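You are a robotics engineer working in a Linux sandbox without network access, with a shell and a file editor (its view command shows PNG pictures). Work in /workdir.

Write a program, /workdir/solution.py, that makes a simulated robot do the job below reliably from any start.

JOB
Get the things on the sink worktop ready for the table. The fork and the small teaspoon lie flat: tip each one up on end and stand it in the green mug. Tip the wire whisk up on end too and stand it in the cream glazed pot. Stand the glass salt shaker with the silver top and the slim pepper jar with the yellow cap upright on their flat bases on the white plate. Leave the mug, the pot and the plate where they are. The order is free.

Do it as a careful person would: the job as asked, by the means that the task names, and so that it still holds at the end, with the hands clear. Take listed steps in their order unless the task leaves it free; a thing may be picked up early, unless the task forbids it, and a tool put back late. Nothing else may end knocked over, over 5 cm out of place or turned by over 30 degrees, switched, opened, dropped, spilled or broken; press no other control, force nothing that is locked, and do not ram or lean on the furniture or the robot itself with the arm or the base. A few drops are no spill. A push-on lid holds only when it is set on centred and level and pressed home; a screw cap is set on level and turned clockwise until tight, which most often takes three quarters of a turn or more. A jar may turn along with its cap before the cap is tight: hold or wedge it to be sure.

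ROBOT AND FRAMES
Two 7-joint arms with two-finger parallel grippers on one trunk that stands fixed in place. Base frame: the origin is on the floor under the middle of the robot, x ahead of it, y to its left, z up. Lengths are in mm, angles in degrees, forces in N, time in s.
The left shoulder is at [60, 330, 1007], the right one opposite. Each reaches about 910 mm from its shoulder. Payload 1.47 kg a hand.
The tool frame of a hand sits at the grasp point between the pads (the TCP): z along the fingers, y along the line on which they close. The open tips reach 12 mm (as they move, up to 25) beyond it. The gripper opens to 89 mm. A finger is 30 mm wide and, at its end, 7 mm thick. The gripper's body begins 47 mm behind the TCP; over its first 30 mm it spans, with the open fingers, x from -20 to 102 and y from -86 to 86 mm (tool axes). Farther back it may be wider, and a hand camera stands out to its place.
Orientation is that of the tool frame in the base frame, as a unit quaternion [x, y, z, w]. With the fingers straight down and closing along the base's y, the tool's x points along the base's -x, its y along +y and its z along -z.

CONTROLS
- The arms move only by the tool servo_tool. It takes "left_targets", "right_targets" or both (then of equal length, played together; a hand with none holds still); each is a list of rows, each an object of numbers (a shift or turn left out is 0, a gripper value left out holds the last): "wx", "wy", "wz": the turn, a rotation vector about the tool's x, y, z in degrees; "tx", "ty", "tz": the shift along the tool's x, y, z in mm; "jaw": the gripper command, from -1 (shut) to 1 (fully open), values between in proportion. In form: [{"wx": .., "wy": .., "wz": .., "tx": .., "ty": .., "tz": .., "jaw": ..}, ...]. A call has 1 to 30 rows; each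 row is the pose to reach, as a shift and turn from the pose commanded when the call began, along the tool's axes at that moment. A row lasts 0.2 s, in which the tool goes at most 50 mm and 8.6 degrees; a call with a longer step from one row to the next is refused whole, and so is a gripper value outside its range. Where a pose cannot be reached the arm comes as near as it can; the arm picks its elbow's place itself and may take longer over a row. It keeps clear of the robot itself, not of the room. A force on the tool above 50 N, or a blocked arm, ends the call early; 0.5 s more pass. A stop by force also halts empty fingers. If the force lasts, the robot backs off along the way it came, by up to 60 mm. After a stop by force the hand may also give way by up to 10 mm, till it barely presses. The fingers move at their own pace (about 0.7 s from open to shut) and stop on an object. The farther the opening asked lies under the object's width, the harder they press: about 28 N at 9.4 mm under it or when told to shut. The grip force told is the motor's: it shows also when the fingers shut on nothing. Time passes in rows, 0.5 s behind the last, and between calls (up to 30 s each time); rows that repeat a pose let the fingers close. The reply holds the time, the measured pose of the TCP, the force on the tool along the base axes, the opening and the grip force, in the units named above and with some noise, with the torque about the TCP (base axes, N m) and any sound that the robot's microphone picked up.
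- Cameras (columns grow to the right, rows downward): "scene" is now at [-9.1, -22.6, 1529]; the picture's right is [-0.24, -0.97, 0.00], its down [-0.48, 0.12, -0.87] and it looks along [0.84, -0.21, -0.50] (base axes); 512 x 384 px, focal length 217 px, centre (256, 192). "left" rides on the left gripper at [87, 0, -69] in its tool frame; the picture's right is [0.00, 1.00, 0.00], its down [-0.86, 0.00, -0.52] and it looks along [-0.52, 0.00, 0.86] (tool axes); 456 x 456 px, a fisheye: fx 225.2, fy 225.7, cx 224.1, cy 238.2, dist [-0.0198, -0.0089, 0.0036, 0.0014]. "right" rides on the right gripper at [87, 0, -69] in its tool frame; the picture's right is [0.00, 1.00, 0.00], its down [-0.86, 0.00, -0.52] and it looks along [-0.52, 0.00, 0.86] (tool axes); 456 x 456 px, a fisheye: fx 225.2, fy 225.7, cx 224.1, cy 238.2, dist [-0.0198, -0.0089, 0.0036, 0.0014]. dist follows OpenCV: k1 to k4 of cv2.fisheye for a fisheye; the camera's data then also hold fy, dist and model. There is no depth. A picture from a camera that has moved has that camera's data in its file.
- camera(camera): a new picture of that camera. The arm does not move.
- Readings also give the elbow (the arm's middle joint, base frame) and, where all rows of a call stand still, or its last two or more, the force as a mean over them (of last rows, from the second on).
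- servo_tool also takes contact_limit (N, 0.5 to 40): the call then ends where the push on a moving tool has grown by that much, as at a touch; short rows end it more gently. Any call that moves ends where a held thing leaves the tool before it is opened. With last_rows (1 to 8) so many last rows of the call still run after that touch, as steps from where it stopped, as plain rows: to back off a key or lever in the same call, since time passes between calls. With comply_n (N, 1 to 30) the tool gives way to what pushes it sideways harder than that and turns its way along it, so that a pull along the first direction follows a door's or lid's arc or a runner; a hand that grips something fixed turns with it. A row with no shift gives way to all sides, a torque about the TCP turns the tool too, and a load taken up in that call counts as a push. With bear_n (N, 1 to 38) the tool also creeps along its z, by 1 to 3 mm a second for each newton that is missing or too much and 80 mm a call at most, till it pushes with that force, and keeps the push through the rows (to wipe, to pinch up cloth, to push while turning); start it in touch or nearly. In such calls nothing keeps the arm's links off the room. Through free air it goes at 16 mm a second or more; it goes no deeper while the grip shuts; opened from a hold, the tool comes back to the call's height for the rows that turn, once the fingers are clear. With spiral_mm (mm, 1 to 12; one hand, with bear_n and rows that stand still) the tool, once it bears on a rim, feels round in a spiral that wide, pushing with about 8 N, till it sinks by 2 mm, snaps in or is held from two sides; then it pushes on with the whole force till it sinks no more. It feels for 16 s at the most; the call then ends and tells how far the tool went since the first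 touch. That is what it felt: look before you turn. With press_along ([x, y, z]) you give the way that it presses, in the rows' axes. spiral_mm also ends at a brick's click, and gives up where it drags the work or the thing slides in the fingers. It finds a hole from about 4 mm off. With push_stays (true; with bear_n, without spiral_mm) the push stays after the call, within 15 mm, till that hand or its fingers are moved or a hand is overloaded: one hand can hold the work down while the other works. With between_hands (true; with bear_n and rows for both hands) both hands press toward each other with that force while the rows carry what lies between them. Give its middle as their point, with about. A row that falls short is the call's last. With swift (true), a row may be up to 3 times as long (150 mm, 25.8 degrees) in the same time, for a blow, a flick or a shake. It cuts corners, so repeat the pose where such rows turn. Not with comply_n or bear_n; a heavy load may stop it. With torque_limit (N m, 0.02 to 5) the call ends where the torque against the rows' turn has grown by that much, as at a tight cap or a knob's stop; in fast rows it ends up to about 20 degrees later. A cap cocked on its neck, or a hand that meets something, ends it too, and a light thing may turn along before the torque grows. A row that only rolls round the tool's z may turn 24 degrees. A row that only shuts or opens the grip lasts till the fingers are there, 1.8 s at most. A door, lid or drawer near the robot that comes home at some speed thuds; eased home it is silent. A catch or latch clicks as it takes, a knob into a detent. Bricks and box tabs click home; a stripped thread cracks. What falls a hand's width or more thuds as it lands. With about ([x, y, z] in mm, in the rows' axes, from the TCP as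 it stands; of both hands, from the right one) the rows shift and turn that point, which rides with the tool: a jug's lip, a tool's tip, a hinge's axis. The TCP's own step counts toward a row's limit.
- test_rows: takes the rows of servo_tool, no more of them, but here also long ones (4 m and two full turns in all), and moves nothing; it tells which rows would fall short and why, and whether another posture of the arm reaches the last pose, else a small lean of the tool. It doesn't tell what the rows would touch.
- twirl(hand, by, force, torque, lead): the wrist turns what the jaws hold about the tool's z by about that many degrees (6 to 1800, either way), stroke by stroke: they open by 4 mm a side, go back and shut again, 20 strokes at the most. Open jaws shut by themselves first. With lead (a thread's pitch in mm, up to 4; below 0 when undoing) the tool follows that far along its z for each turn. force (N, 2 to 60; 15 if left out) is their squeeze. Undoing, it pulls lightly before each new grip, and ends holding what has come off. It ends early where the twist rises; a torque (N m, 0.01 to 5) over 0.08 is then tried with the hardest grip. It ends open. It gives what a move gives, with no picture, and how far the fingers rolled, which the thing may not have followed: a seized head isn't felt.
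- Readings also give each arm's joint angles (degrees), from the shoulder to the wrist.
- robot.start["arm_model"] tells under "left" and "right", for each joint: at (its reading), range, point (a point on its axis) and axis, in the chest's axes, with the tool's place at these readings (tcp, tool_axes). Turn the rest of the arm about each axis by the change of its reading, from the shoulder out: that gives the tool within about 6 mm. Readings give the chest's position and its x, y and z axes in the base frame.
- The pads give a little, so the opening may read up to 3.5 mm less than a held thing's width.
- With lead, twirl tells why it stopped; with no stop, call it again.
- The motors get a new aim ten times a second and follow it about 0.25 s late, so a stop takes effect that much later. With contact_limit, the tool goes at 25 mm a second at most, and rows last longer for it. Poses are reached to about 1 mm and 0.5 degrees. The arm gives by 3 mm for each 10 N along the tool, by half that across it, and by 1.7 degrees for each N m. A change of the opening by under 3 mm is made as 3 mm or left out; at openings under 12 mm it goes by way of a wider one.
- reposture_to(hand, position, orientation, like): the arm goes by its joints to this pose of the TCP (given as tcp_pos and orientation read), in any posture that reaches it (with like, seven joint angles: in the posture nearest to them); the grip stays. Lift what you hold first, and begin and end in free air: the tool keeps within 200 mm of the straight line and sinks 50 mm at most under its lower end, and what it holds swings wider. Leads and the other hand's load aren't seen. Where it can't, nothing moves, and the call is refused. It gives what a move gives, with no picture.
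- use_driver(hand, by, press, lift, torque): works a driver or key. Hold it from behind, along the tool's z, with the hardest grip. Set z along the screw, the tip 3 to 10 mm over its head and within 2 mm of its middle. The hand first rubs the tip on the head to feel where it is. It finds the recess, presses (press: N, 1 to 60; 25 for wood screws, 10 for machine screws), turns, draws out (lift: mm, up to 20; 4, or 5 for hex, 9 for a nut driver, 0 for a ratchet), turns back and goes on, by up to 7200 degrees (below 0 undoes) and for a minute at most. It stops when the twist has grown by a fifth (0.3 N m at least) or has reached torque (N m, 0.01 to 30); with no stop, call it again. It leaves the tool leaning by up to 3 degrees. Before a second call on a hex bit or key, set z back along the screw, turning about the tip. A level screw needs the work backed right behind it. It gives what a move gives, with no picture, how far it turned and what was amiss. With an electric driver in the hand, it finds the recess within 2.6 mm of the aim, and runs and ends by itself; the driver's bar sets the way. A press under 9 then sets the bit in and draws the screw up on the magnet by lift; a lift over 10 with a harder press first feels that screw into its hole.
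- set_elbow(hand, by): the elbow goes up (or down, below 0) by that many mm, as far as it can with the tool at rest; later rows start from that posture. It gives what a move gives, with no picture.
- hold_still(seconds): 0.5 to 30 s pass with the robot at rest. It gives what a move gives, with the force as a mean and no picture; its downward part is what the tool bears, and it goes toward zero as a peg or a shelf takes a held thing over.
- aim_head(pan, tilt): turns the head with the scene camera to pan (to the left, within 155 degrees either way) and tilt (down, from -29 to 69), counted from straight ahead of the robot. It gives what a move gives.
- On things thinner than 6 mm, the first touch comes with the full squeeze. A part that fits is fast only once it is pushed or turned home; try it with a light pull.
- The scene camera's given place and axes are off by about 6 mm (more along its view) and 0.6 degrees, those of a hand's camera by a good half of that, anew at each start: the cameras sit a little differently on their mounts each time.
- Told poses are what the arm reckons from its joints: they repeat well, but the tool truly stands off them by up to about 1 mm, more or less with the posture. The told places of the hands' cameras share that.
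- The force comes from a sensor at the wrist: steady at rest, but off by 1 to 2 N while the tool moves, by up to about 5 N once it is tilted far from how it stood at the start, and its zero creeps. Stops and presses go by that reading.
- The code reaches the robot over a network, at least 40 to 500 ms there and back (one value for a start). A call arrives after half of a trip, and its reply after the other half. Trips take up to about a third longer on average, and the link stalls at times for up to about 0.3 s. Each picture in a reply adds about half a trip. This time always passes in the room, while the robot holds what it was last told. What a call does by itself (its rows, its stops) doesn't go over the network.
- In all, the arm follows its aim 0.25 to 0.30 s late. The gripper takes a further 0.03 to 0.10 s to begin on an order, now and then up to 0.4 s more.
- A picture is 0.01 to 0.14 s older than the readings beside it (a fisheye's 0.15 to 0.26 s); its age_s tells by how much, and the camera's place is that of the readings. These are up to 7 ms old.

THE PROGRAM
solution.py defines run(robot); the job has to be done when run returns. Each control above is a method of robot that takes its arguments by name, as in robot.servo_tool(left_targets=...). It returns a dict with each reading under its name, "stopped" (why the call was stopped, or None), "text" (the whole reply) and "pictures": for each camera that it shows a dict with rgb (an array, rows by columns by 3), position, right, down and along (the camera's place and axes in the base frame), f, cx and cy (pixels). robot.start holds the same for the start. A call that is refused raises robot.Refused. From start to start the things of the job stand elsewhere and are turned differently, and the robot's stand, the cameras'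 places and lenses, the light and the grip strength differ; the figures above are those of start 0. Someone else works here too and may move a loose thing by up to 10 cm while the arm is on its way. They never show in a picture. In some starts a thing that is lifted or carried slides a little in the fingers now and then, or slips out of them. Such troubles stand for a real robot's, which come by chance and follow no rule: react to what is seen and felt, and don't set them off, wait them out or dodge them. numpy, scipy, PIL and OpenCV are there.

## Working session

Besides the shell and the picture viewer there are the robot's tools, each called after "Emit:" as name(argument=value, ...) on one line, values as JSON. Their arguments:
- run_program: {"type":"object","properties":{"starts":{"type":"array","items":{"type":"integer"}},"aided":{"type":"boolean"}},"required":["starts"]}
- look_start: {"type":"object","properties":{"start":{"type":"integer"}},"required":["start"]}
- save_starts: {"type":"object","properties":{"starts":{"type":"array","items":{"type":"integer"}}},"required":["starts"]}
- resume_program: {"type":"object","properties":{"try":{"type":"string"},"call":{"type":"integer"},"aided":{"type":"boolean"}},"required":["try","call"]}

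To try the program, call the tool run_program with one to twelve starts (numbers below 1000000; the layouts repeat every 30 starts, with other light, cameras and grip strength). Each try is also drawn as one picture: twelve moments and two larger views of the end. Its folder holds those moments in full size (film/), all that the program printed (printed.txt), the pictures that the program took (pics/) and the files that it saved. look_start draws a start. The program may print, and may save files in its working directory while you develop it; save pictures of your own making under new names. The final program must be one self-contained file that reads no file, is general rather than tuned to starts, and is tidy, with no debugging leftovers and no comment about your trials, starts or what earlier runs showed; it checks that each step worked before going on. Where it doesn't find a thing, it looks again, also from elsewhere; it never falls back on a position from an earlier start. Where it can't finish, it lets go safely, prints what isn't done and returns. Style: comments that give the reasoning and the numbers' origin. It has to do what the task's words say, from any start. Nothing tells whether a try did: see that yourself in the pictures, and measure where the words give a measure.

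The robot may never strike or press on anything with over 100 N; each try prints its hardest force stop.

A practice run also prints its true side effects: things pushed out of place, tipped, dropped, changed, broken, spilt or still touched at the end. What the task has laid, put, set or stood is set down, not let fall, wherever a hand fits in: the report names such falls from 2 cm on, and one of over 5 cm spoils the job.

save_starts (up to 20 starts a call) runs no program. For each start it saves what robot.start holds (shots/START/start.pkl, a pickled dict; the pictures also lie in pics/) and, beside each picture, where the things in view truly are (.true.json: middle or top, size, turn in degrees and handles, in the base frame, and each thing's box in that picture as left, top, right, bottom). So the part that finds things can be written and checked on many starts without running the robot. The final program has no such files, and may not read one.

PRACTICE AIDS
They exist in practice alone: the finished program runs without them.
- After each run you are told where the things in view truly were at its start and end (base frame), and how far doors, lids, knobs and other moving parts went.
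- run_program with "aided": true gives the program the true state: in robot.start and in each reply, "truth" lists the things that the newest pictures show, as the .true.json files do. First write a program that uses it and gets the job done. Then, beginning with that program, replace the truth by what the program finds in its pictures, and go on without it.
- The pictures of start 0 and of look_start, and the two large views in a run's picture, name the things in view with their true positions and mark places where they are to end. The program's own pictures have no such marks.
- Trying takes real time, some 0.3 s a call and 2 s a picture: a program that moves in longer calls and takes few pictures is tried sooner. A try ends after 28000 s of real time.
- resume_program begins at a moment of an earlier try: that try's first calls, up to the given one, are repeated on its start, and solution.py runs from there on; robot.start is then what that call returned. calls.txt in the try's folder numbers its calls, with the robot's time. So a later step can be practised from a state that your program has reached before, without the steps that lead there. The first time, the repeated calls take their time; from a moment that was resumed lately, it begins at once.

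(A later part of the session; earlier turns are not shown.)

```bash
cd /workdir; cat src/50_plan.py
```

```text
# --------------------------------------------------------------------------- what is known of the scene

class Scene:
    """Where things are believed to be."""

    def __init__(self, worktop, arms):
        self.worktop, self.arms = worktop, arms
        self.vessels = {}     # vessel -> xy of its middle
        self.items = {}       # item -> frame
        self.placed = set()   # items that are in or on their vessel
        self.handled = set()  # items that may have turned over, since the fingers have been at them
        self.handle = np.zeros(120)     # what speaks for each direction of the mug's handle, every 3 degrees
        self.sightings = dict.fromkeys(BY_SIZE, 0)     # views that agree on a thing's place; with 0 it is a guess
        self.whim, self.chance = 0.0, np.random.default_rng(0)     # how much chance adds to the costs of plans
        self.parked = {hand: parking_posture(arm, worktop) for hand, arm in arms.items()}

    def frame_of(self, thing):
        return lying(self.vessels[thing], 0.0) if thing in self.vessels else self.items.get(thing)

    def note(self, thing, frame, sightings):
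        self.sightings[thing] = sightings
        if thing is MUG and sightings < 2:
            self.handle[:] = 0
        if thing in VESSELS:
            self.vessels[thing] = frame[:2, 3]
        else:
            self.items[thing] = frame

    def spot(self, x, y):
        """Points on the worktop, from its own coordinates."""
        return carried(self.worktop, np.c_[x, y, 0 * np.asarray(x)])

    def ground(self, xy):
        """The height on which a thing rests: the worktop, or the plate with its rising rim."""
        out = np.linalg.norm(xy - self.vessels.get(PLATE, np.inf), axis=-1)
        return np.interp(out, [PLATE.inner, PLATE.outer], [PLATE.floor, PLATE.rim], right=TOP)

    def room(self, hand, without=(), bare=None, other=None):
        """The obstacles for one arm, with the other one parked or in the posture `other`.

        Things `without` are left out, and the hand may dip into the mouth of the vessel `bare`.
        """
        drums, rods = [], []
        for vessel, xy in self.vessels.items():
            half = (vessel.outer - vessel.inner) / 2
            if vessel is bare:
                rods += ring(np.r_[xy, vessel.rim - half], vessel.inner + half, half)
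            if vessel not in without:
                drums.append((*xy, vessel.outer, vessel.rim - (2 * half + 5) * (vessel is bare)))
        if MUG in self.vessels and MUG not in without:     # its handle may point any way that the views leave open
            likely = (self.handle > self.handle.max() - 0.06).reshape(12, -1).any(1)
            rods += list(np.array(ring(np.r_[self.vessels[MUG], TOP + 50], 54, 22))[likely])
        if POT not in self.vessels:    # until it is found, the tallest thing may stand anywhere
            drums.append((*self.spot(305, 310)[0, :2], 440, POT.rim))
        for item, frame in self.items.items():
            if item is WHISK and item in self.placed:     # it rolls along the rim, so its handle may be anywhere on it
                rods += ring(np.r_[self.vessels[POT], POT.rim + 40], 100, 35)
            elif item not in without:
                rods += item.rods(frame)
            lost = item in self.handled and not self.sightings[item]
            if lost and item.vessel not in (PLATE, bare):     # it may have fallen into its vessel, and stick out
                drums.append((*self.vessels[item.vessel], item.vessel.outer + 45, TOP + np.ptp(item.ends)))
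        idle = other_hand(hand)
        return Room(self.worktop, drums, rods + arm_rods(self.arms[idle], self.parked[idle] if other is None else other))

    def body(self, hand, width, **which):
        return Body(self.arms[hand], self.room(hand, **which), width)

    def terrain(self, without):
        """All that stands on the worktop but one item, as upright drums."""
        drums = [(*xy, vessel.outer, vessel.rim + RIM_CLEAR - CLEAR) for vessel, xy in self.vessels.items()]
        if MUG in self.vessels:     # its handle reaches 75 mm from the middle
            drums.append((*self.vessels[MUG], 75, MUG.rim))
        for item, frame in self.items.items():
            if item is not without:
                centres, radii = carried(frame, item.balls[:, :3]), item.balls[:, 3]
                drums.append(np.c_[centres[:, :2], radii + 3, centres[:, 2] + radii])
        return np.vstack(drums).astype(np.float32)


def other_hand(hand):
    return HANDS[hand == "left"]


def parking_posture(arm, worktop):
    """The hand high in front of its own shoulder, as far out as the fence allows, with the worktop in its view."""
    x, y, z, tilt = grid([200, 280, 360], [210, 270, 330], [1350, 1450], np.radians([25, 35, 45]))
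    middle = carried(worktop, np.array([[DEPTH / 2, FREE_LENGTH / 2, 0]]))[0]
    yaw = np.arctan2(middle[1] - arm.side * y, middle[0] - x)
    index, q = arm.solve(pose(np.c_[x, arm.side * y, z], hand_turn(yaw, tilt)))
    gap = Body(arm, Room(worktop), OPEN).gaps(q).min(-1)
    cost = (0.06 * np.maximum(40 - gap, 0) + (0.001 * x - 0.006 * y - 0.002 * z)[index]
            + 0.3 * np.linalg.norm(q - arm.home, axis=1) + 3 * np.maximum(np.radians(14) - joint_room(q), 0))
    return q[np.argmin(cost)]


# --------------------------------------------------------------------------- choosing grips and places

HOVER = 75.0      # the hand waits this far over a grip: the tips are then above the tallest shaker
BACK_OFF = 55.0   # the open fingers draw back this far, which frees the thickest thing
CLEAR = 12.0      # a load passes this far over things: three times the error of their measured places
RIM_CLEAR = 22.0  # and this far over a rim, so that it may slide by 10 mm without dragging the vessel along
LOW = 8.0         # its height over the bare worktop, from which a shaker that slips out stays on its feet
LEAN = np.radians(20)   # enough that a utensil comes to rest against the rim on the side that was chosen
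WIDE, NARROW = 13.0, 7.0     # room on each side of a thing in the open jaws; its place is known to 3 mm


class Grips:
    """Tool poses in the frame of a thing that rests as in `frame`, and what speaks against each.

    With `spare` places, they are grips that serve only to move it on the worktop.
    """

    def __init__(self, item, frame, play, spare=None):
        posture, places = posture_of(item, frame), np.array(spare or item.grips, float)
        self.thick = item.thickness(places)
        self.opening = self.thick + 2 * play
        self.release = self.thick + 2 * (NARROW if item.stands else play)     # on the plate the other shaker is near
        if is_upright(item, frame):
            tilt, x = grid(np.radians([0, 20, 35, 50, -20, -35, -50, -65]), item.grips)
            rot = hand_turn(0.0, tilt)
            tip = carried(posture, item.centre_line(x)) + 14 * rot[:, :, 2]     # the pads' middle lies 14 mm behind
            cost, usable = 0.5 * np.abs(tilt) + 0.2 * (tilt < 0), np.full(len(x), True)
        else:
            tilts, leans = (range(-60, 61, 12), range(-30, 31, 10)) if spare else (item.tilts, [0])
            tilt, lean, flip, rank = grid(np.radians(tilts), np.radians(leans), [0, 1], np.arange(len(places)))
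            behind, centre, ahead = (carried(posture, item.centre_line(places[rank] + dx)) for dx in (-12, 0, 12))
            bend = np.arctan2((ahead - behind)[:, 1], (ahead - behind)[:, 0])     # a fork on its edge lies in a curve
            rot = turn(EZ, bend) @ turn(EX, lean) @ hand_turn(0.0, tilt) @ turn(EZ, np.pi * flip)
            # A thin handle is pinched with the tips' lowest corner on the worktop, a thick one about its axis.
            lowest = np.abs(rot[:, 2, :2]) @ [15, self.opening / 2 + 7] + 3 * item.round
            beyond = np.minimum((lowest - centre[:, 2]) / rot[:, 2, 2], 12 if item.round else np.inf)
            tip = centre + beyond[:, None] * rot[:, :, 2]
            # Leaning sideways gains reach, but holds only a part that lies high enough for the upper finger.
            usable = (lean == 0) | (beyond + 10 * np.abs(np.tan(tilt)) > 2 + self.thick / 2 * np.abs(np.sin(lean)) * (not item.round))
            # Tilted pads hold less of a handle; with the camera over the handle's end the hand can come lower.
            cost = 0.4 * (tilt / np.abs(tilt).max()) ** 2 + 0.4 * flip * (not spare) + 0.2 * rank + 3 * np.abs(lean)
        self.poses = (np.linalg.inv(posture) @ pose(tip - rot[:, :, 2] * tip_reach(self.thick), rot))[usable]
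        self.cost = cost[usable]


def leaning_places(item, scene):
    """Frames in which a utensil has its foot on the vessel's floor and its handle just short of the rim."""
    vessel, room = item.vessel, 0.8 * item.vessel.inner     # a handle that wedges at the rim pushes the vessel away
    others = [other for other in scene.placed if other.vessel is vessel and other is not item]
    # A utensil that is there already may cross the middle, so the next one can also go down beside it, and steeper.
    yaw, side, aside, lean = grid(np.radians(np.arange(0, 360, 15)), np.radians(np.arange(0, 360, 30)),
                                  [0, 10, -10, 18, -18] if others else [0], [LEAN, LEAN / 2] if others else [LEAN])
    toward = yaw + np.pi + side      # side 0 leans toward the hand
    rot = turn(EZ, toward) @ turn(EY, lean) @ turn(EZ, -toward) @ erect(item, yaw)
    skin = (item.skin() - item.foot) @ inverse(rot)
    rise = vessel.floor - skin[..., 2].min(1)
    inside = skin[..., 2] + rise[:, None] < vessel.rim + 2
    along = (skin * heading(toward)[:, None]).sum(-1)
    across = (skin * heading(toward + np.pi / 2)[:, None]).sum(-1) + aside[:, None]
    slide = np.where(inside, np.sqrt(np.maximum(room ** 2 - across ** 2, 0)) - along, np.inf).min(1)
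    foot = heading(toward) * slide[:, None] + heading(toward + np.pi / 2) * aside[:, None] + rise[:, None] * EZ
    frames = pose(np.r_[scene.vessels[vessel], 0] + foot - apply(rot, item.foot), rot)
    # Flat cutlery rests best on its face; leaning on its edge it rolls over first.
    cost = (0.0 if item.round else 0.4) * np.abs(np.sin(side)) + 0.3 * (lean < LEAN)
    fits = np.where(inside, np.hypot(along + slide[:, None], across), 0).max(1) < room + 2
    frames, cost = frames[fits], cost[fits]
    for other in others:     # that one's place is known to about 5 mm
        gap = np.array([way_down_gap(item, frame, other, scene.items[other]) for frame in frames])
        cost += 0.12 * np.maximum(12 - gap, 0) + 0.5 * np.maximum(6 - gap, 0)
    best = np.argsort(cost)[:400]
    return frames[best], cost[best]


def way_down_gap(item, frame, other, other_frame):
    """How near a thing comes to another while it is lowered into its place."""
    d = carried(frame, item.skin())[:, None] - carried(other_frame, other.skin())
    d[..., 2] = np.maximum(d[..., 2], 0)     # on the way it passes through all higher places
    return np.sqrt(np.einsum("...i,...i", d, d).min())


def plate_places(item, scene):
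    """Frames in which a shaker stands on the plate's flat middle, with room for the other one."""
    # 30 mm from the middle the base stays 7 mm inside the flat, and two opposite shakers are 17 mm apart.
    where, yaw = grid(np.radians(np.arange(0, 360, 45)), np.radians(np.arange(0, 360, 20)))
    xy = scene.vessels[PLATE] + 30 * heading(where)[:, :2]
    gap = np.full(len(xy), np.inf)
    for other, frame in scene.items.items():
        if other is not item:
            balls = np.linalg.norm(xy[:, None] - carried(frame, other.balls[:, :3])[:, :2], axis=-1) - other.balls[:, 3]
            gap = np.minimum(gap, balls.min(1) - item.half_width(item.ends[1]))
    cost = 0.1 * np.maximum(20 - gap, 0)
    if not any(other.stands for other in scene.placed - {item}):
        # The first one goes to the far side, out of the way of the hand that brings the second.
        cost += 1 - heading(where)[:, :2] @ unit(scene.vessels[PLATE])
    return standing(item, xy, yaw, PLATE.floor)[gap > 7], cost[gap > 7]


def places_for(item, scene):
    return plate_places(item, scene) if item.stands else leaning_places(item, scene)


def within_reach(arm, tools):
    """Joint 7's axis passes the wrist 247 mm behind the TCP and 76 mm from its centre, which reaches 646 mm."""
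    return np.linalg.norm(tools[:, :3, 3] - 247 * tools[:, :3, 2] - arm.shoulder, axis=1) < 722


def good_postures(body, tools, keep=3, step=7.5, bent=WRIST_BENT):
    """The best few postures for each tool pose: index of the pose, posture, and what speaks against it."""
    near = np.flatnonzero(within_reach(body.arm, tools))
    index, q = body.arm.solve(tools[near], step)
    # Unfolded postures with the elbow up are the easiest to get into and out of.
    plain = (np.abs(q[:, 0]) < np.radians(110)) & (np.abs(q[:, 2]) < np.radians(120)) & (q[:, 5] > bent)
    index, q = near[index[plain]], q[plain]
    gap = body.arm_clearance(q) if len(q) else np.zeros(0)
    cost = (0.04 * np.maximum(35 - gap, 0) + 3 * np.maximum(np.radians(14) - joint_room(q), 0)
            + 0.12 * (q[:, 0] ** 2 + q[:, 2] ** 2) + 0.04 * q[:, 4] ** 2)
    order = np.lexsort((cost, index))
    order = order[gap[order] > 12]
    rank = np.arange(len(order)) - np.searchsorted(index[order], index[order])
    # Neighbours in cost are nearly the same posture, so every third is taken.
    order = order[(rank % 3 == 0) & (rank < 3 * keep)]
    return index[order], q[order], cost[order]


class Visit:
    """The hand comes down from `above`, where q is a good posture, to `tool`, and leaves for `away`."""

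    def __init__(self, body, frame, tool, above, away, q, cost):
        self.body, self.frame, self.tool, self.above, self.away = body, frame, tool, above, away
        self.q, self.cost = q, cost

    @cached_property
    def posture(self):
        """The posture at `tool`, or None if the arm cannot go there and away."""
        q = self.body.can_follow(self.q, self.tool)
        return None if q is None or self.body.can_follow(q, self.away) is None else q


def visits(body, frames, grips, cost, rise, away, most, bent):
    """For each grip, the best visits to any of the frames; `away` gives the pose to leave for."""
    f, g = grid(np.arange(len(frames)), np.arange(len(grips)))
    tools = frames[f] @ grips[g]
    cost = np.broadcast_to(cost, (len(frames), len(grips))).ravel()
    live = np.flatnonzero(within_reach(body.arm, tools))
    gap = body.hand_clearance(tools[live], touching=True)
    live, gap = live[gap > 2], gap[gap > 2]
    for others in (away(tools[live]), shifted(tools[live], 0.3 * rise * EZ), shifted(tools[live], rise * EZ)):
        gap = np.minimum(gap, body.hand_clearance(others, touching=True))
    live, gap = live[gap > 2], gap[gap > 2]
    solvable = np.unique(body.arm.solve(tools[live], 10.0)[0])
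    live, gap = live[solvable], gap[solvable]
    index, q, total = good_postures(body, shifted(tools[live], rise * EZ), bent=bent)
    total = total + cost[live[index]] + 0.05 * np.maximum(12 - gap[index], 0)
    found = [[] for _ in grips]
    for k in np.argsort(total):
        n = live[index[k]]
        if len(found[g[n]]) < most:
            found[g[n]].append(Visit(body, frames[f[n]], tools[n], shifted(tools[n], rise * EZ), away(tools[n]),
                                     q[k], total[k]))
    return found


def picks(scene, hand, item, frames, grips, cost, width, most=40):
    on_plate = scene.ground(frames[:, :2, 3]).max() > TOP
    body = scene.body(hand, width, without=[item], bare=PLATE if on_plate else None)
    return visits(body, frames, grips, cost, HOVER, lambda t: shifted(t, 30 * EZ), most, WRIST_BENT)


def settings(scene, hand, item, frames, grips, cost, width, vessel):
    """Visits that set the thing down in the given frames: in its vessel, or (None) on the worktop."""
    body = scene.body(hand, width, without=[item], bare=vessel if vessel in (MUG, POT) else None)
    rise = RIM_CLEAR + vessel.rim - vessel.floor if vessel else CLEAR
    return visits(body, frames, grips, cost[:, None], rise, lambda t: shifted(t, -BACK_OFF * t[..., :3, 2]), 80, -np.pi)


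def pairings(takes, puts, start):
    """(cost, grip's index, take, put) for the likeliest pairs with the same grip."""
    pairs = []
    for g, (some_takes, some_puts) in enumerate(zip(takes, puts)):
        if some_takes and some_puts:
            qa, qb = np.array([v.q for v in some_takes]), np.array([v.q for v in some_puts])
            first = [v.cost for v in some_takes] + 0.05 * np.linalg.norm(qa - start, axis=1)
            cost = first[:, None] + [v.cost for v in some_puts] + 0.25 * np.linalg.norm(qa[:, None] - qb, axis=-1)
            # The best put for each take and the other way round, so that one bad visit does not spoil all.
            chosen = {(a, b) for a, b in enumerate(cost.argmin(1))} | {(a, b) for b, a in enumerate(cost.argmin(0))}
            pairs += [(cost[a, b], g, some_takes[a], some_puts[b]) for a, b in sorted(chosen)]
    return pairs


# --------------------------------------------------------------------------- carrying

CARRY_STEP = 25.0     # mm a row, that is 125 mm a second: too slow to topple a shaker that slips


def lifted(terrain, item, grip, frames, least, extra=0.0):
    """The frames (..., n, 4, 4) of a carry, at heights at which load and hand pass over all the terrain's drums.

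    They go `extra` higher than they have to, and no lower than `least`.
    """
    hand = hand_balls(item.thickness(item.grips))
    p = np.float32(carried(frames, np.vstack([item.balls[:, :3], carried(grip, hand[:, :3])])))
    radii = np.float32(np.r_[item.balls[:, 3], hand[:, 3]])
    run = np.cumsum(np.insert(CARRY_STEP * row_lengths(frames @ grip, CARRY_STEP), 0, 0, -1), -1)
    need = np.float32(TOP + LOW) + radii - p[..., 2]
    for x, y, radius, top in terrain:
        out = np.hypot(p[..., 0] - x, p[..., 1] - y) - radius
        if top > TOP + 75:
            # What starts close beside a tall thing, or under the pot's 32 mm of flare, may stay low while it draws away.
            lack = np.minimum(radii + CLEAR + 1 - out[..., :1, :], CLEAR + 35)
            out += np.maximum(lack - 0.4 * run[..., None], 0)
        under = (radii + CLEAR) ** 2 - np.maximum(out, 0) ** 2
        need = np.where(under > 0, np.maximum(need, top + np.sqrt(np.abs(under)) - p[..., 2]), need)
    height = np.maximum(frames[..., 2, 3] + need.max(-1) + extra, least)
    # Start each climb early enough, at a slope of two, and one step before the obstacle.
    apart = np.maximum(np.abs(run[..., None] - run[..., None, :]) - run[..., -1:, None] / run.shape[-1], 0)
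    return shifted(frames, ((height[..., None, :] - 2 * apart).max(-1) - frames[..., 2, 3])[..., None] * EZ)


def fall_risk(scene, terrain, item, frames):
    """Roughly the chance that a thing which slips out in these frames ends beyond recovery."""
    middle = carried(frames, item.balls[:, :3].mean(0)[None])[..., 0, :]
    drop = np.maximum(middle[..., 2] - TOP - (45 if item.stands else 10), 0)
    scatter = 12 + (0.6 if item.stands else 0.25) * drop
    reach = np.min([np.linalg.norm((middle - arm.shoulder)[..., :2], axis=-1) for arm in scene.arms.values()], 0)
    crowd = (np.linalg.norm(middle[..., None, :2] - terrain[:, :2], axis=-1) - terrain[:, 2]).min(-1)
    # Over the edge all is lost; beyond 820 mm or close to other things it is hard to take again.
    return (expit(-Room(scene.worktop).on_top(middle) / scatter) + 0.6 * expit((reach - 820) / scatter)
            + 0.15 * expit((30 - crowd) / scatter) + (0.003 if item.stands else 0.0003) * drop)


def carry_ways(item, start, goal, count=160, steps=36):
    """Random ways from one frame to another at their own heights: a curve, a turn about the vertical, a tipping."""
    rng = np.random.default_rng(0)
    s = np.linspace(0, 1, steps)
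    whole = Rotation.from_matrix(goal[:3, :3] @ start[:3, :3].T).as_quat()
    yaw = (2 * np.arctan2(whole[2], whole[3]) + np.pi) % (2 * np.pi) - np.pi
    tip = Rotation.from_matrix(turn(EZ, -yaw) @ goal[:3, :3] @ start[:3, :3].T).as_rotvec()
    # A far turn may have to go the other way round, to stay within the range of the wrist.
    yaw = yaw - 2 * np.pi * np.sign(yaw) * (abs(yaw) > 1.6) * (np.arange(count)[:, None] % 2)

    def timing():
        begin = rng.uniform(0, 0.55, (count, 1))
        return ramp((s - begin) / rng.uniform(0.4, 1 - begin))

    rot = turn(EZ, yaw * timing()) @ turn(unit(tip), np.linalg.norm(tip) * timing()) @ start[:3, :3]
    middle = item.balls[:, :3].mean(0)
    a, b = carried(start, middle[None])[0], carried(goal, middle[None])[0]
    bends = rng.normal(size=(2, count, 1, 3)) * rng.uniform(0, 170, (count, 1, 1)) * [1, 1, 0]
    t = s[:, None]
    curve = a + t * (b - a) + 3 * t * (1 - t) * ((1 - t) * bends[0] + t * bends[1])
    return pose(curve - rot @ middle, rot), (np.arange(count) % 4 == 3)[:, None] * rng.uniform(0, 120, (count, 1)) * np.sin(np.pi * s)


def plan_carry(scene, item, grip, frame, q, put):
    """(cost, tool poses) from the posture q, with the thing in `frame`, to a pose over `put`; None if there is no way.

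    A thing can slip at any moment. So it is kept low, and over open worktop where it can be taken again.
    """
    body, terrain = put.body, scene.terrain(item)
    frames, extra = carry_ways(item, frame, put.frame)
    least = np.zeros(frames.shape[1])
    least[[0, -1]] = frame[2, 3], put.frame[2, 3] + (put.above - put.tool)[2, 3]
    frames = lifted(terrain, item, grip, frames, least, extra)
    tools = np.concatenate([np.broadcast_to(frame @ grip, (len(frames), 1, 4, 4)), frames @ grip], 1)
    cost = (row_lengths(tools, CARRY_STEP) * (0.02 + 0.3 * fall_risk(scene, terrain, item, frames))).sum(1)
    cost += 100 * ~within_reach(body.arm, tools.reshape(-1, 4, 4)).reshape(len(tools), -1).all(1)
    # The safest ways, and some others in case that the arm can follow none of those.
    order = np.argsort(cost)
    order = np.r_[order[:20], order[20::7]]
    tools, cost = tools[order], cost[order]
    down = tools[:, -1:] + np.linspace(0, 1, 9)[1:, None, None] * (put.tool - tools[:, -1:])
    path, fine = body.arm.follow(q, np.concatenate([tools, down], 1))
    gap = body.arm_clearance(path[:, ::2]).min(1)
    cost += 0.04 * np.maximum(30 - gap, 0) + 4 * np.maximum(np.radians(8) - joint_room(path).min(1), 0)
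    for k in [k for k in np.argsort(cost) if fine[k] and gap[k] > 8][:3]:
        if body.can_follow(q, *tools[k, 1:], put.tool, put.away) is not None:
            return cost[k], tools[k, 1:]
    return None


# --------------------------------------------------------------------------- whole plans

class Plan:
    def __init__(self, hand, grips, index, take, put, vessel):
        self.hand, self.grips, self.grip = hand, grips, grips.poses[index]
        self.take, self.put, self.vessel = take, put, vessel


def spins_of(item, frame):
    """The frames that look the same as this one: a standing shaker can be taken from any side."""
    if not is_upright(item, frame):
        return frame[None]
    foot = foot_of(item, frame)
    return standing(item, np.tile(foot[:2], (24, 1)), np.radians(np.arange(0, 360, 15)), foot[2])


def plan_between(scene, item, start, grips, frames, frame_cost, vessel):
    """How to take a thing in the frame `start` and set it down in one of the frames; None if neither arm can."""
    pairs, starts = [], spins_of(item, start)
    frame_cost = frame_cost + scene.whim * scene.chance.random(len(frames))
    for hand in HANDS:
        whim = scene.whim * scene.chance.random((len(starts), len(grips.poses)))
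        takes = picks(scene, hand, item, starts, grips.poses, grips.cost + whim, grips.opening)
        takes = [[v for v in some[:12] if v.posture is not None] for some in takes]
        usable = sorted((g for g, some in enumerate(takes) if some), key=lambda g: takes[g][0].cost)[:24]
        if usable:
            puts = settings(scene, hand, item, frames, grips.poses[usable], frame_cost, grips.release, vessel)
            found = pairings([takes[g] for g in usable], puts, scene.parked[hand])
            pairs += [(cost, usable[g], take, put, hand) for cost, g, take, put in found]
    tried, plans = [], []
    for cost, g, take, put, hand in sorted(pairs, key=lambda pair: pair[0])[:600]:
        # Working out a carry takes a while, so pairs much like one already tried are passed over.
        key = np.r_[take.q, put.q, 9 * (hand == "left")]
        if any(np.abs(key - old).max() < 0.3 for old in tried) or put.posture is None:
            continue
        tried.append(key)
        carry = plan_carry(scene, item, grips.poses[g], take.frame, take.posture, put)
        if carry is not None:
            plans.append((cost + carry[0], Plan(hand, grips, g, take, put, vessel)))
        if len(plans) == 4 or len(tried) == 14:
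            break
    return min(plans, key=lambda plan: plan[0])[1] if plans else None


def relay_spots(scene, item, places, place_cost):
    """Frames on free spots of the worktop from which a thing can be put in one of the places, and their costs."""
    frame = scene.items[item]
    x, y, yaw = grid(np.arange(110, DEPTH - 80, 55), np.arange(90, FREE_LENGTH - 80, 55), np.radians(np.arange(0, 360, 30)))
    spots = lying(scene.spot(x, y)[:, :2], yaw) @ posture_of(item, frame)
    room, balls = scene.room("left", without=[item]), carried(spots, item.balls[:, :3])
    free = (room.on_top(balls).min(1) > 40) & (room.clearance(balls, item.balls[:, 3], top=False) > 25)
    # Close to where it is now, it would be no better off.
    spots = spots[free & (stray(item, spots, frame) > 50)]
    grips, onward = Grips(item, frame, WIDE), []
    for hand in HANDS:
        puts = settings(scene, hand, item, places, grips.poses, place_cost, grips.release, item.vessel)
        usable = [g for g, some in enumerate(puts) if any(v.posture is not None for v in some[:10])]
        usable = sorted(usable, key=lambda g: grips.cost[g] + puts[g][0].cost)[:4]
        if usable:
            cost = np.array([grips.cost[g] + puts[g][0].cost for g in usable])
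            for g, some in zip(usable, picks(scene, hand, item, spots, grips.poses[usable], cost, grips.opening, 400)):
                ends = np.array([v.q for v in puts[g][:30]])
                onward += [(v.cost + 0.4 * np.linalg.norm(v.q - ends, axis=1).min(), v.frame) for v in some]
    onward.sort(key=lambda entry: entry[0])
    cost, spots = (np.array([entry[column] for entry in onward]) for column in (0, 1))
    first = np.sort(np.unique(spots, axis=0, return_index=True)[1])[:150]
    return spots[first], cost[first]


def plan_move(scene, item):
    """How to put a thing in its place or else on a spot from which that can be done; None if there is no way."""
    frame, places = scene.items[item], places_for(item, scene)

    def placing(start, play):
        return plan_between(scene, item, start, Grips(item, start, play), *places, item.vessel)

    if plan := placing(frame, WIDE) or placing(frame, NARROW):
        return plan
    (spots, cost), unproven = relay_spots(scene, item, *places), None
    for spare, play in [(item.spare[0], WIDE), *[(spare, NARROW) for spare in item.spare]]:
        grips = Grips(item, frame, play, spare)
        while len(spots) and (plan := plan_between(scene, item, frame, grips, spots, cost, None)):
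            if placing(plan.put.frame, WIDE):
                return plan
            # Spots near that one, with the thing turned alike, will be no better.
            unproven, other = unproven or plan, stray(item, spots, plan.put.frame) > 0.6 * np.ptp(item.ends) + 30
            spots, cost = spots[other], cost[other]
    return unproven
```

```bash
cd /workdir; cat src/80_job.py
```

```text
# --------------------------------------------------------------------------- moving about and looking

class Scout:
    """Moves the empty hands, one at a time, and keeps the scene up to date."""

    def __init__(self, rig):
        self.rig = rig
        self.scene = Scene(self.worktop(), rig.arms)
        self.busy = None      # the hand that is away from its parking place
        self.eyes = {thing: [] for thing in BY_SIZE}     # from where each thing has been looked at
        self.unfound = set()

    def worktop(self):
        views = [self.rig.view(camera, picture) for camera, picture in self.rig.now["pictures"].items()]
        for pan in (0, -35, 35, None):
            frame, contrast = find_worktop(views)
            if contrast > 0.2:      # half of what its edges show in plain view
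                return frame
            if pan is not None:
                self.rig.robot.aim_head(pan=pan, tilt=40)
                views = [*views[-2:], self.rig.view("scene")]
        raise Setback("the worktop is not to be seen")

    def go(self, hand, goal, width=OPEN):
        """Takes one arm to a posture, with the other one parked."""
        if self.busy not in (None, hand):
            self.park(self.busy)
        self.busy = hand
        self.move(hand, goal, width)

    def move(self, hand, goal, width):
        rig = self.rig
        if rig.width(hand) > width + 5:
            rig.jaws(hand, width)
        body = self.scene.body(hand, rig.width(hand), other=rig.joints(other_hand(hand)))
        way = find_route(body, rig.joints(hand), goal)
        if way is None:
            raise Setback(f"no clear way for the {hand} arm")
        rig.travel(hand, body, way)
        if rig.width(hand) < width - 5:
            rig.jaws(hand, width)

    def park(self, hand):
        self.move(hand, self.scene.parked[hand], OPEN)
        self.busy = None

    def withdraw(self, hand, released=None):
        """Lifts the hand out from among the things as far as the arm can; from a `released` one it also draws back."""
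        rig, tool = self.rig, self.rig.tool(hand)
        body = self.scene.body(hand, rig.width(hand), without=[released])
        for length in (1.5 * HOVER, HOVER, HOVER / 2, HOVER / 4):
            for way in (unit(EZ - tool[:3, 2]), EZ) if released else (EZ,):
                line = shifted(tool, np.linspace(0, length, 6)[:, None] * way)
                gap = body.hand_clearance(line, touching=True)
                free = way is EZ or gap.min() > min(gap[0] - 1, CLEAR)
                if free and body.can_follow(rig.joints(hand), line[-1]) is not None:
                    rig.line(hand, line[-1])
                    return

    def look(self, point, distance, shunned=(), target=()):
        """A view of a point from whichever hand sees it best, or None; a slant keeps the steel's glare out of it."""
        choices = []
        for hand in HANDS:
            found = viewpoints(self.scene, hand, self.rig.joints(hand), point, distance, np.radians(33), shunned, target)
            choices += [(cost + 0.7 * (hand != self.busy), hand, q) for cost, q in found]
        for _, hand, q in sorted(choices, key=lambda choice: choice[0]):
            try:
                self.go(hand, q)
                return self.rig.view(hand)
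            except Setback as setback:
                print(setback)
        return None

    def survey(self):
        """Four views that cover the free part of the worktop, the left ones first."""
        scene = self.scene
        spots = scene.spot([150, 150, 460, 460], [160, 460, 460, 160])
        spots = spots[np.argsort(-spots[:, 1].round(-2), kind="stable")]
        views = [view for spot in spots if (view := self.look(spot, 360))]
        if not views:
            raise Setback("no view of the worktop is to be had")
        scene.worktop = find_worktop(views, scene.worktop)[0]
        for thing in BY_SIZE:
            update(scene, thing, views)

    def look_for(self, thing, point, distance, memory):
        """Looks at a point from another side than the last `memory` views that were taken for this thing."""
        if view := self.look(point, distance, self.eyes[thing][-memory:], [thing]):
            self.eyes[thing].append(view.eye)
            observe(self.scene, view, thing)

    def confirm(self, thing):
        """Looks at a thing's believed place, from a new side each time, until two views agree."""
        scene, outline, misses = self.scene, OUTLINES[thing], 0
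        for _ in range(5):
            if scene.frame_of(thing) is None or scene.sightings[thing] >= 2 or misses == 2:
                break
            self.look_for(thing, carried(scene.frame_of(thing), outline.middle[None])[0], 170 + outline.radius, 4)
            misses += scene.sightings[thing] == 0
        return scene.sightings[thing] >= 2

    def locate(self, thing):
        """Makes sure of a thing's place, if need be by going over the whole worktop from close by."""
        scene = self.scene
        spots = scene.spot(*grid([110, 310, 510], [110, 310, 510]))
        # A thing is sought round its last place; one not yet seen, among the other loose things.
        frames = [*scene.items.values(), scene.worktop] if scene.frame_of(thing) is None else [scene.frame_of(thing)]
        near = np.median(frames, 0)[:3, 3]
        found = self.confirm(thing)
        for spot in spots[np.argsort(np.linalg.norm(spots - near, axis=1))]:
            if found:
                break
            self.look_for(thing, spot, 270, 10)
            found = scene.sightings[thing] > 0 and self.confirm(thing)
        self.unfound = self.unfound - {thing} if found else self.unfound | {thing}
        return found

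    def look_inside(self, item):
        """Looks into a utensil's vessel from two sides, and from two more if that does not show it there."""
        scene, vessel, eyes = self.scene, item.vessel, self.eyes[item.vessel]
        inside = [other for other in BY_SIZE if other in scene.placed and other.vessel is vessel]
        for _ in range(2):
            views = []
            for _ in range(2):
                if view := self.look(np.r_[scene.vessels[vessel], vessel.rim], 260, eyes[-2:], [vessel, *inside]):
                    views.append(view)
                    eyes.append(view.eye)
            if len(views) < 2:
                continue
            update(scene, vessel, views)
            if vessel is MUG:
                known = {}
                for other in inside:
                    frame, evidence = seek_inside(scene, other, views, known)
                    if evidence > 0.11:     # chance seldom passes 0.1
                        known[other] = frame
                        scene.note(other, frame, 2)
            elif all(pot_is_filled(scene.vessels[POT], view) for view in views):
                scene.sightings[item] = 2
            if scene.sightings[item] >= 2:
                return True
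        return False


# --------------------------------------------------------------------------- the job

EMPTY = 1.2     # shut jaws read 0; a teaspoon that has rolled onto its edge still reads 2 mm
TRIES = 10      # for each thing


class Job:
    def __init__(self, rig):
        self.rig, self.scout = rig, Scout(rig)
        self.scene = self.scout.scene
        self.tries = dict.fromkeys(ITEMS, 0)
        self.failures = dict.fromkeys(ITEMS, 0)     # since the last move that went as planned

    def look_again(self, item, hand, margin):
        """Takes a picture on the way to a thing; if that or one beside it is not where it was, the try ends."""
        scene, before = self.scene, dict(self.scene.sightings)
        observe(scene, self.rig.view(hand), item, margin)
        for thing in BY_SIZE:
            if scene.sightings[thing] < 2 <= before[thing]:
                raise Setback(f"the {thing.name} is not where it was")

    def aim(self, item, plan):
        """Hovers over the thing and looks again; returns its frame and the way that carries it to over its place."""
        rig, scene, hand, visit = self.rig, self.scene, plan.hand, plan.take
        self.scout.go(hand, visit.q, plan.grips.opening)
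        for width in (OPEN, 70.0):     # wide open, the fingers hide less
            if width > rig.width(hand) + 5 and scene.body(hand, width).hand_clearance(visit.above) > 5:
                rig.jaws(hand, width)
        self.look_again(item, hand, 0.03)
        frame = scene.items[item]
        if is_upright(item, frame):
            frame = shifted(visit.frame, foot_of(item, frame) - foot_of(item, visit.frame))
        tool = frame @ plan.grip
        if visit.body.hand_clearance(tool, touching=True) < 0:
            raise Setback(f"there is no room for this grip on the {item.name}")
        q = visit.body.can_follow(rig.joints(hand), shifted(tool, HOVER * EZ), tool)
        carry = None if q is None else plan_carry(scene, item, plan.grip, frame, q, plan.put)
        if carry is None:
            raise Setback(f"the arm cannot carry the {item.name} from this posture")
        return frame, carry[1]

    def take(self, item, plan, tool):
        """Comes down round the thing and shuts the hand on it."""
        rig, hand, grips = self.rig, plan.hand, plan.grips
        rig.jaws(hand, grips.opening)
        rig.line(hand, shifted(tool, HOVER * EZ))
        # A shaker topples under less force than can be felt, so the eye checks on it all the way down.
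        for height in (50, 25, 0) if item.stands else (0 if item.round else 7,):
            if rig.line(hand, shifted(tool, height * EZ), touch=6):
                raise Setback(f"the fingers met something over the {item.name}")
            if height == 7:     # a flat handle is pinched with the tips just off the worktop, which is found by touch
                rig.line(hand, shifted(tool, -4 * EZ), step=2, touch=4)
                rig.line(hand, shifted(rig.tool(hand), -0.7 * EZ))
            self.look_again(item, hand, 0.06)
        rig.jaws(hand, 0)
        if not max(EMPTY, 0.8 * grips.thick * item.round) < rig.width(hand) < grips.thick + 5:
            rig.jaws(hand, grips.opening)
            raise Setback(f"the fingers did not get the {item.name}")

    def carry(self, item, plan, way):
        """Takes the held thing along the way. Returns the poses passed, and by how much they were raised."""
        rig, hand = self.rig, plan.hand
        rows = as_rows([rig.tool(hand), *way], CARRY_STEP)
        feet = foot_of(item, rows @ np.linalg.inv(plan.grip))
        # A shaker that has slid down in the fingers would drag the plate along. Its neck is thinner, which
        # shows in the opening; so near the plate the opening is read after every row.
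        near = np.linalg.norm(feet[:, :2] - self.scene.vessels.get(PLATE, np.inf), axis=1) < PLATE.outer + 50
        held, raised, done = rig.width(hand), 0.0, 0
        for end in [*np.flatnonzero(near[:-1] & item.stands) + 1, len(rows)]:
            if rig.glide(hand, shifted(rows[done:end], raised * EZ), step=CARRY_STEP + 1):
                apart = np.linalg.norm(rows[done:end, :3, 3] - rig.tool(hand)[:3, 3], axis=1)
                return shifted(rows[:done + np.argmin(apart)], raised * EZ), None
            done = end
            if item.stands and not raised and abs(rig.width(hand) - held) > 1.2:
                raised = min(feet[:end, 2].max() - TOP, 35)     # 35 mm down, the fingers are at the cap's end
                rig.line(hand, shifted(rig.tool(hand), raised * EZ))
        return shifted(rows, raised * EZ), raised

    def is_there(self, vessel):
        """Whether a vessel still stands in its place. The held thing may hide it, but the idle hand sees it too."""
        if vessel is not None and has_moved(self.scene, vessel, [self.rig.view(hand) for hand in HANDS]):
            print(f"the {vessel.name} has been moved")
            return False
        return True

    def lower(self, item, plan, raised):
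        """Lowers the held thing into its place; False if it meets something on the way."""
        rig, hand, goal = self.rig, plan.hand, plan.put.tool
        by_touch = item.stands or plan.vessel is None
        stopped = rig.line(hand, shifted(goal, 10 * by_touch * EZ), touch=4)
        if by_touch and not stopped:
            rig.line(hand, shifted(goal, -10 * EZ), step=2, touch=3)
        # A fork that rests on the spoon up to 25 mm over the floor still slides in; from 40 mm it topples out.
        return rig.tool(hand)[2, 3] - goal[2, 3] < raised + 22

    def let_go(self, hand):
        """Lowers the held thing where it is until it rests, and opens."""
        tool = self.rig.tool(hand)
        self.rig.line(hand, shifted(tool, (TOP - tool[2, 3]) * EZ), touch=4)
        self.rig.jaws(hand, self.rig.width(hand) + 2 * NARROW)

    def bring_back(self, item, plan, tools):
        """Takes the held thing along these poses, higher where something now stands in the way, and sets it down."""
        frames = tools @ np.linalg.inv(plan.grip)
        frames = lifted(self.scene.terrain(item), item, plan.grip, frames, frames[:, 2, 3])
        self.rig.glide(plan.hand, frames @ plan.grip, step=CARRY_STEP)
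        if self.rig.width(plan.hand) > EMPTY:
            self.let_go(plan.hand)

    def transfer(self, item, plan):
        """Carries out a plan and tells whether that worked. The thing's new place has yet to be checked."""
        rig, scene, hand, visit = self.rig, self.scene, plan.hand, plan.put
        frame, way = self.aim(item, plan)
        scene.handled.add(item)
        try:
            self.take(item, plan, frame @ plan.grip)
        except Setback:
            scene.sightings[item] = min(scene.sightings[item], 1)
            self.scout.withdraw(hand)
            raise
        passed, raised = self.carry(item, plan, way)
        arrived = (raised is not None and self.is_there(plan.vessel) and self.lower(item, plan, raised)
                   and self.is_there(plan.vessel))
        if rig.width(hand) <= EMPTY:
            print(f"the {item.name} slipped out")
        elif not arrived:
            print(f"the {item.name} is taken back")
            self.bring_back(item, plan, np.array([*passed[::-1], shifted(frame @ plan.grip, (raised or 0) * EZ)]))
        held, done = rig.tool(hand) @ np.linalg.inv(plan.grip), arrived and rig.width(hand) > EMPTY
        xy = carried(held, item.balls[:, :3]).mean(0)[:2]
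        if done:
            rig.jaws(hand, plan.grips.release)
            rig.line(hand, shifted(rig.tool(hand), visit.away[:3, 3] - visit.tool[:3, 3]), step=10)
        self.scout.withdraw(hand, item if arrived else None)
        for other in scene.placed:     # what was there before may have been knocked
            if other.vessel is plan.vessel:
                scene.sightings[other] = 1
        if done and plan.vessel in (MUG, POT):
            scene.placed.add(item)
            scene.note(item, visit.frame, 1)
        else:
            scene.note(item, standing(item, xy) if item.stands else lying(xy, np.arctan2(held[1, 0], held[0, 0])), 0)
        return done

    def check(self, item):
        """Finds out whether a utensil that has been handled stands in its vessel or lies on the worktop."""
        scene, scout, frame = self.scene, self.scout, self.scene.items[item]
        was_put = item in scene.placed
        if was_put:
            if scout.look_inside(item):
                return
            scene.placed.discard(item)
            scene.note(item, lying(frame[:2, 3], 0.0), 0)
        # One that slipped may have fallen in. That is looked for last, as the sign of it is the less certain one.
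        if scout.locate(item):
            return
        scene.placed.add(item)
        scene.note(item, frame if was_put else places_for(item, scene)[0][0], 1)
        if scout.look_inside(item):
            return
        if was_put:
            print(f"Not sure: the {item.name} was let go in the {item.vessel.name}, but is not to be made out there.")
            scene.sightings[item] = 2
        else:
            scene.placed.discard(item)
            scene.note(item, frame, 0)

    def take_stock(self):
        """Makes sure of every place that is in doubt, and of which shakers stand on the plate's flat middle."""
        scene = self.scene
        for thing in BY_SIZE * 2:     # the views for one thing may cast doubt on another
            if scene.sightings[thing] < 2 and (thing in scene.placed or thing not in self.scout.unfound):
                if thing in scene.handled and not thing.stands:
                    self.check(thing)
                else:
                    self.scout.locate(thing)
        for item in (SALT, PEPPER):
            scene.placed.discard(item)
            if scene.sightings[item] >= 2 and is_upright(item, scene.items[item]):
                # 42 mm out, the base's edge is 5 mm up the plate's slope, which tilts it by 2 degrees.
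                if np.linalg.norm(foot_of(item, scene.items[item])[:2] - scene.vessels.get(PLATE, np.inf)) < 42:
                    scene.placed.add(item)

    def handle(self, item):
        scene = self.scene
        scene.sightings[item.vessel] = min(scene.sightings[item.vessel], 1)     # it is looked at anew before each use
        for thing in (item.vessel, item):
            if not self.scout.locate(thing):
                self.tries[item] += TRIES // 2
                raise Setback(f"the {thing.name} is not to be seen")
        # After a failed try, chance has a say in grip and place, so that the same try is not repeated.
        scene.whim = 0.5 * self.failures[item]
        self.failures[item] += 1
        plan = plan_move(scene, item)
        if plan is None:
            self.tries[item] += 1
            raise Setback(f"there is no way to move the {item.name}")
        if self.transfer(item, plan):
            self.failures[item] = 0

    def do(self):
        for hand in HANDS[::-1]:
            self.scout.park(hand)
        self.scout.survey()
        self.take_stock()
        while left := [item for item in ITEMS if item not in self.scene.placed and self.tries[item] < TRIES]:
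            item = min(left, key=lambda item: self.tries[item] // 2)     # after two tries the others come first
            self.tries[item] += 1
            try:
                self.handle(item)
            except Setback as setback:
                print(setback)
            self.take_stock()

    def finish(self):
        """Leaves both hands empty and clear."""
        hand = self.scout.busy
        if hand is not None:
            if self.rig.now[hand + "_finger_force"] > 5:
                self.let_go(hand)
                self.scout.withdraw(hand)
            self.scout.park(hand)


def run(robot):
    job = None
    try:
        job = Job(Rig(robot))
        try:
            job.do()
        finally:
            job.finish()
    except (Setback, robot.Refused) as trouble:
        print(trouble)
    for item in ITEMS:
        if job is None or item not in job.scene.placed:
            print(f"Not done: the {item.name} does not stand {'on' if item.stands else 'in'} the {item.vessel.name}.")
```

```bash
cd /workdir; ls runs/027_start342 runs/027_start342/film; for s in 342 348; do echo == $s; grep -n -i 'inside\|PLAN\|truth' runs/027_start$s/full.txt | cut -c1-220 | head -40; done
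```

```text
runs/027_start342:
calls.txt
film
film.png
full.txt
log.pkl
pics
printed.txt
solution.py

runs/027_start342/film:
00_0s.png
01_22s.png
02_59s.png
03_80s.png
04_111s.png
05_145s.png
06_177s.png
07_227s.png
08_283s.png
09_360s.png
10_424s.png
11_502s.png
== 342
50:      inside teaspoon 0.20 ('err', array([ 6.,  2., -2.]), 'true rel', array([  2., -23.,  60.]), 'tilt', 54)
72:      inside fork 0.15 ('err', array([  7., -29., -19.]), 'true rel', array([-40.,   2., 101.]), 'tilt', 107)
73:      inside teaspoon 0.16 ('err', array([-0.,  4.,  5.]), 'true rel', array([  3., -22.,  59.]), 'tilt', 54)
== 348
52:      inside teaspoon 0.22 ('err', array([ 2.,  2., -2.]), 'true rel', array([  1., -23.,  60.]), 'tilt', 55)
74:      inside fork 0.14 ('err', array([  6., -14., -26.]), 'true rel', array([-39.,  -8., 100.]), 'tilt', 107)
75:      inside teaspoon 0.07 ('err', array([-1.,  1.,  2.]), 'true rel', array([  2., -22.,  60.]), 'tilt', 55)
79:      inside fork 0.16 ('err', array([  7.,  -5., -18.]), 'true rel', array([-41.,  -9., 100.]), 'tilt', 107)
80:      inside teaspoon 0.27 ('err', array([ 1., -3., -4.]), 'true rel', array([  0., -23.,  60.]), 'tilt', 55)
```

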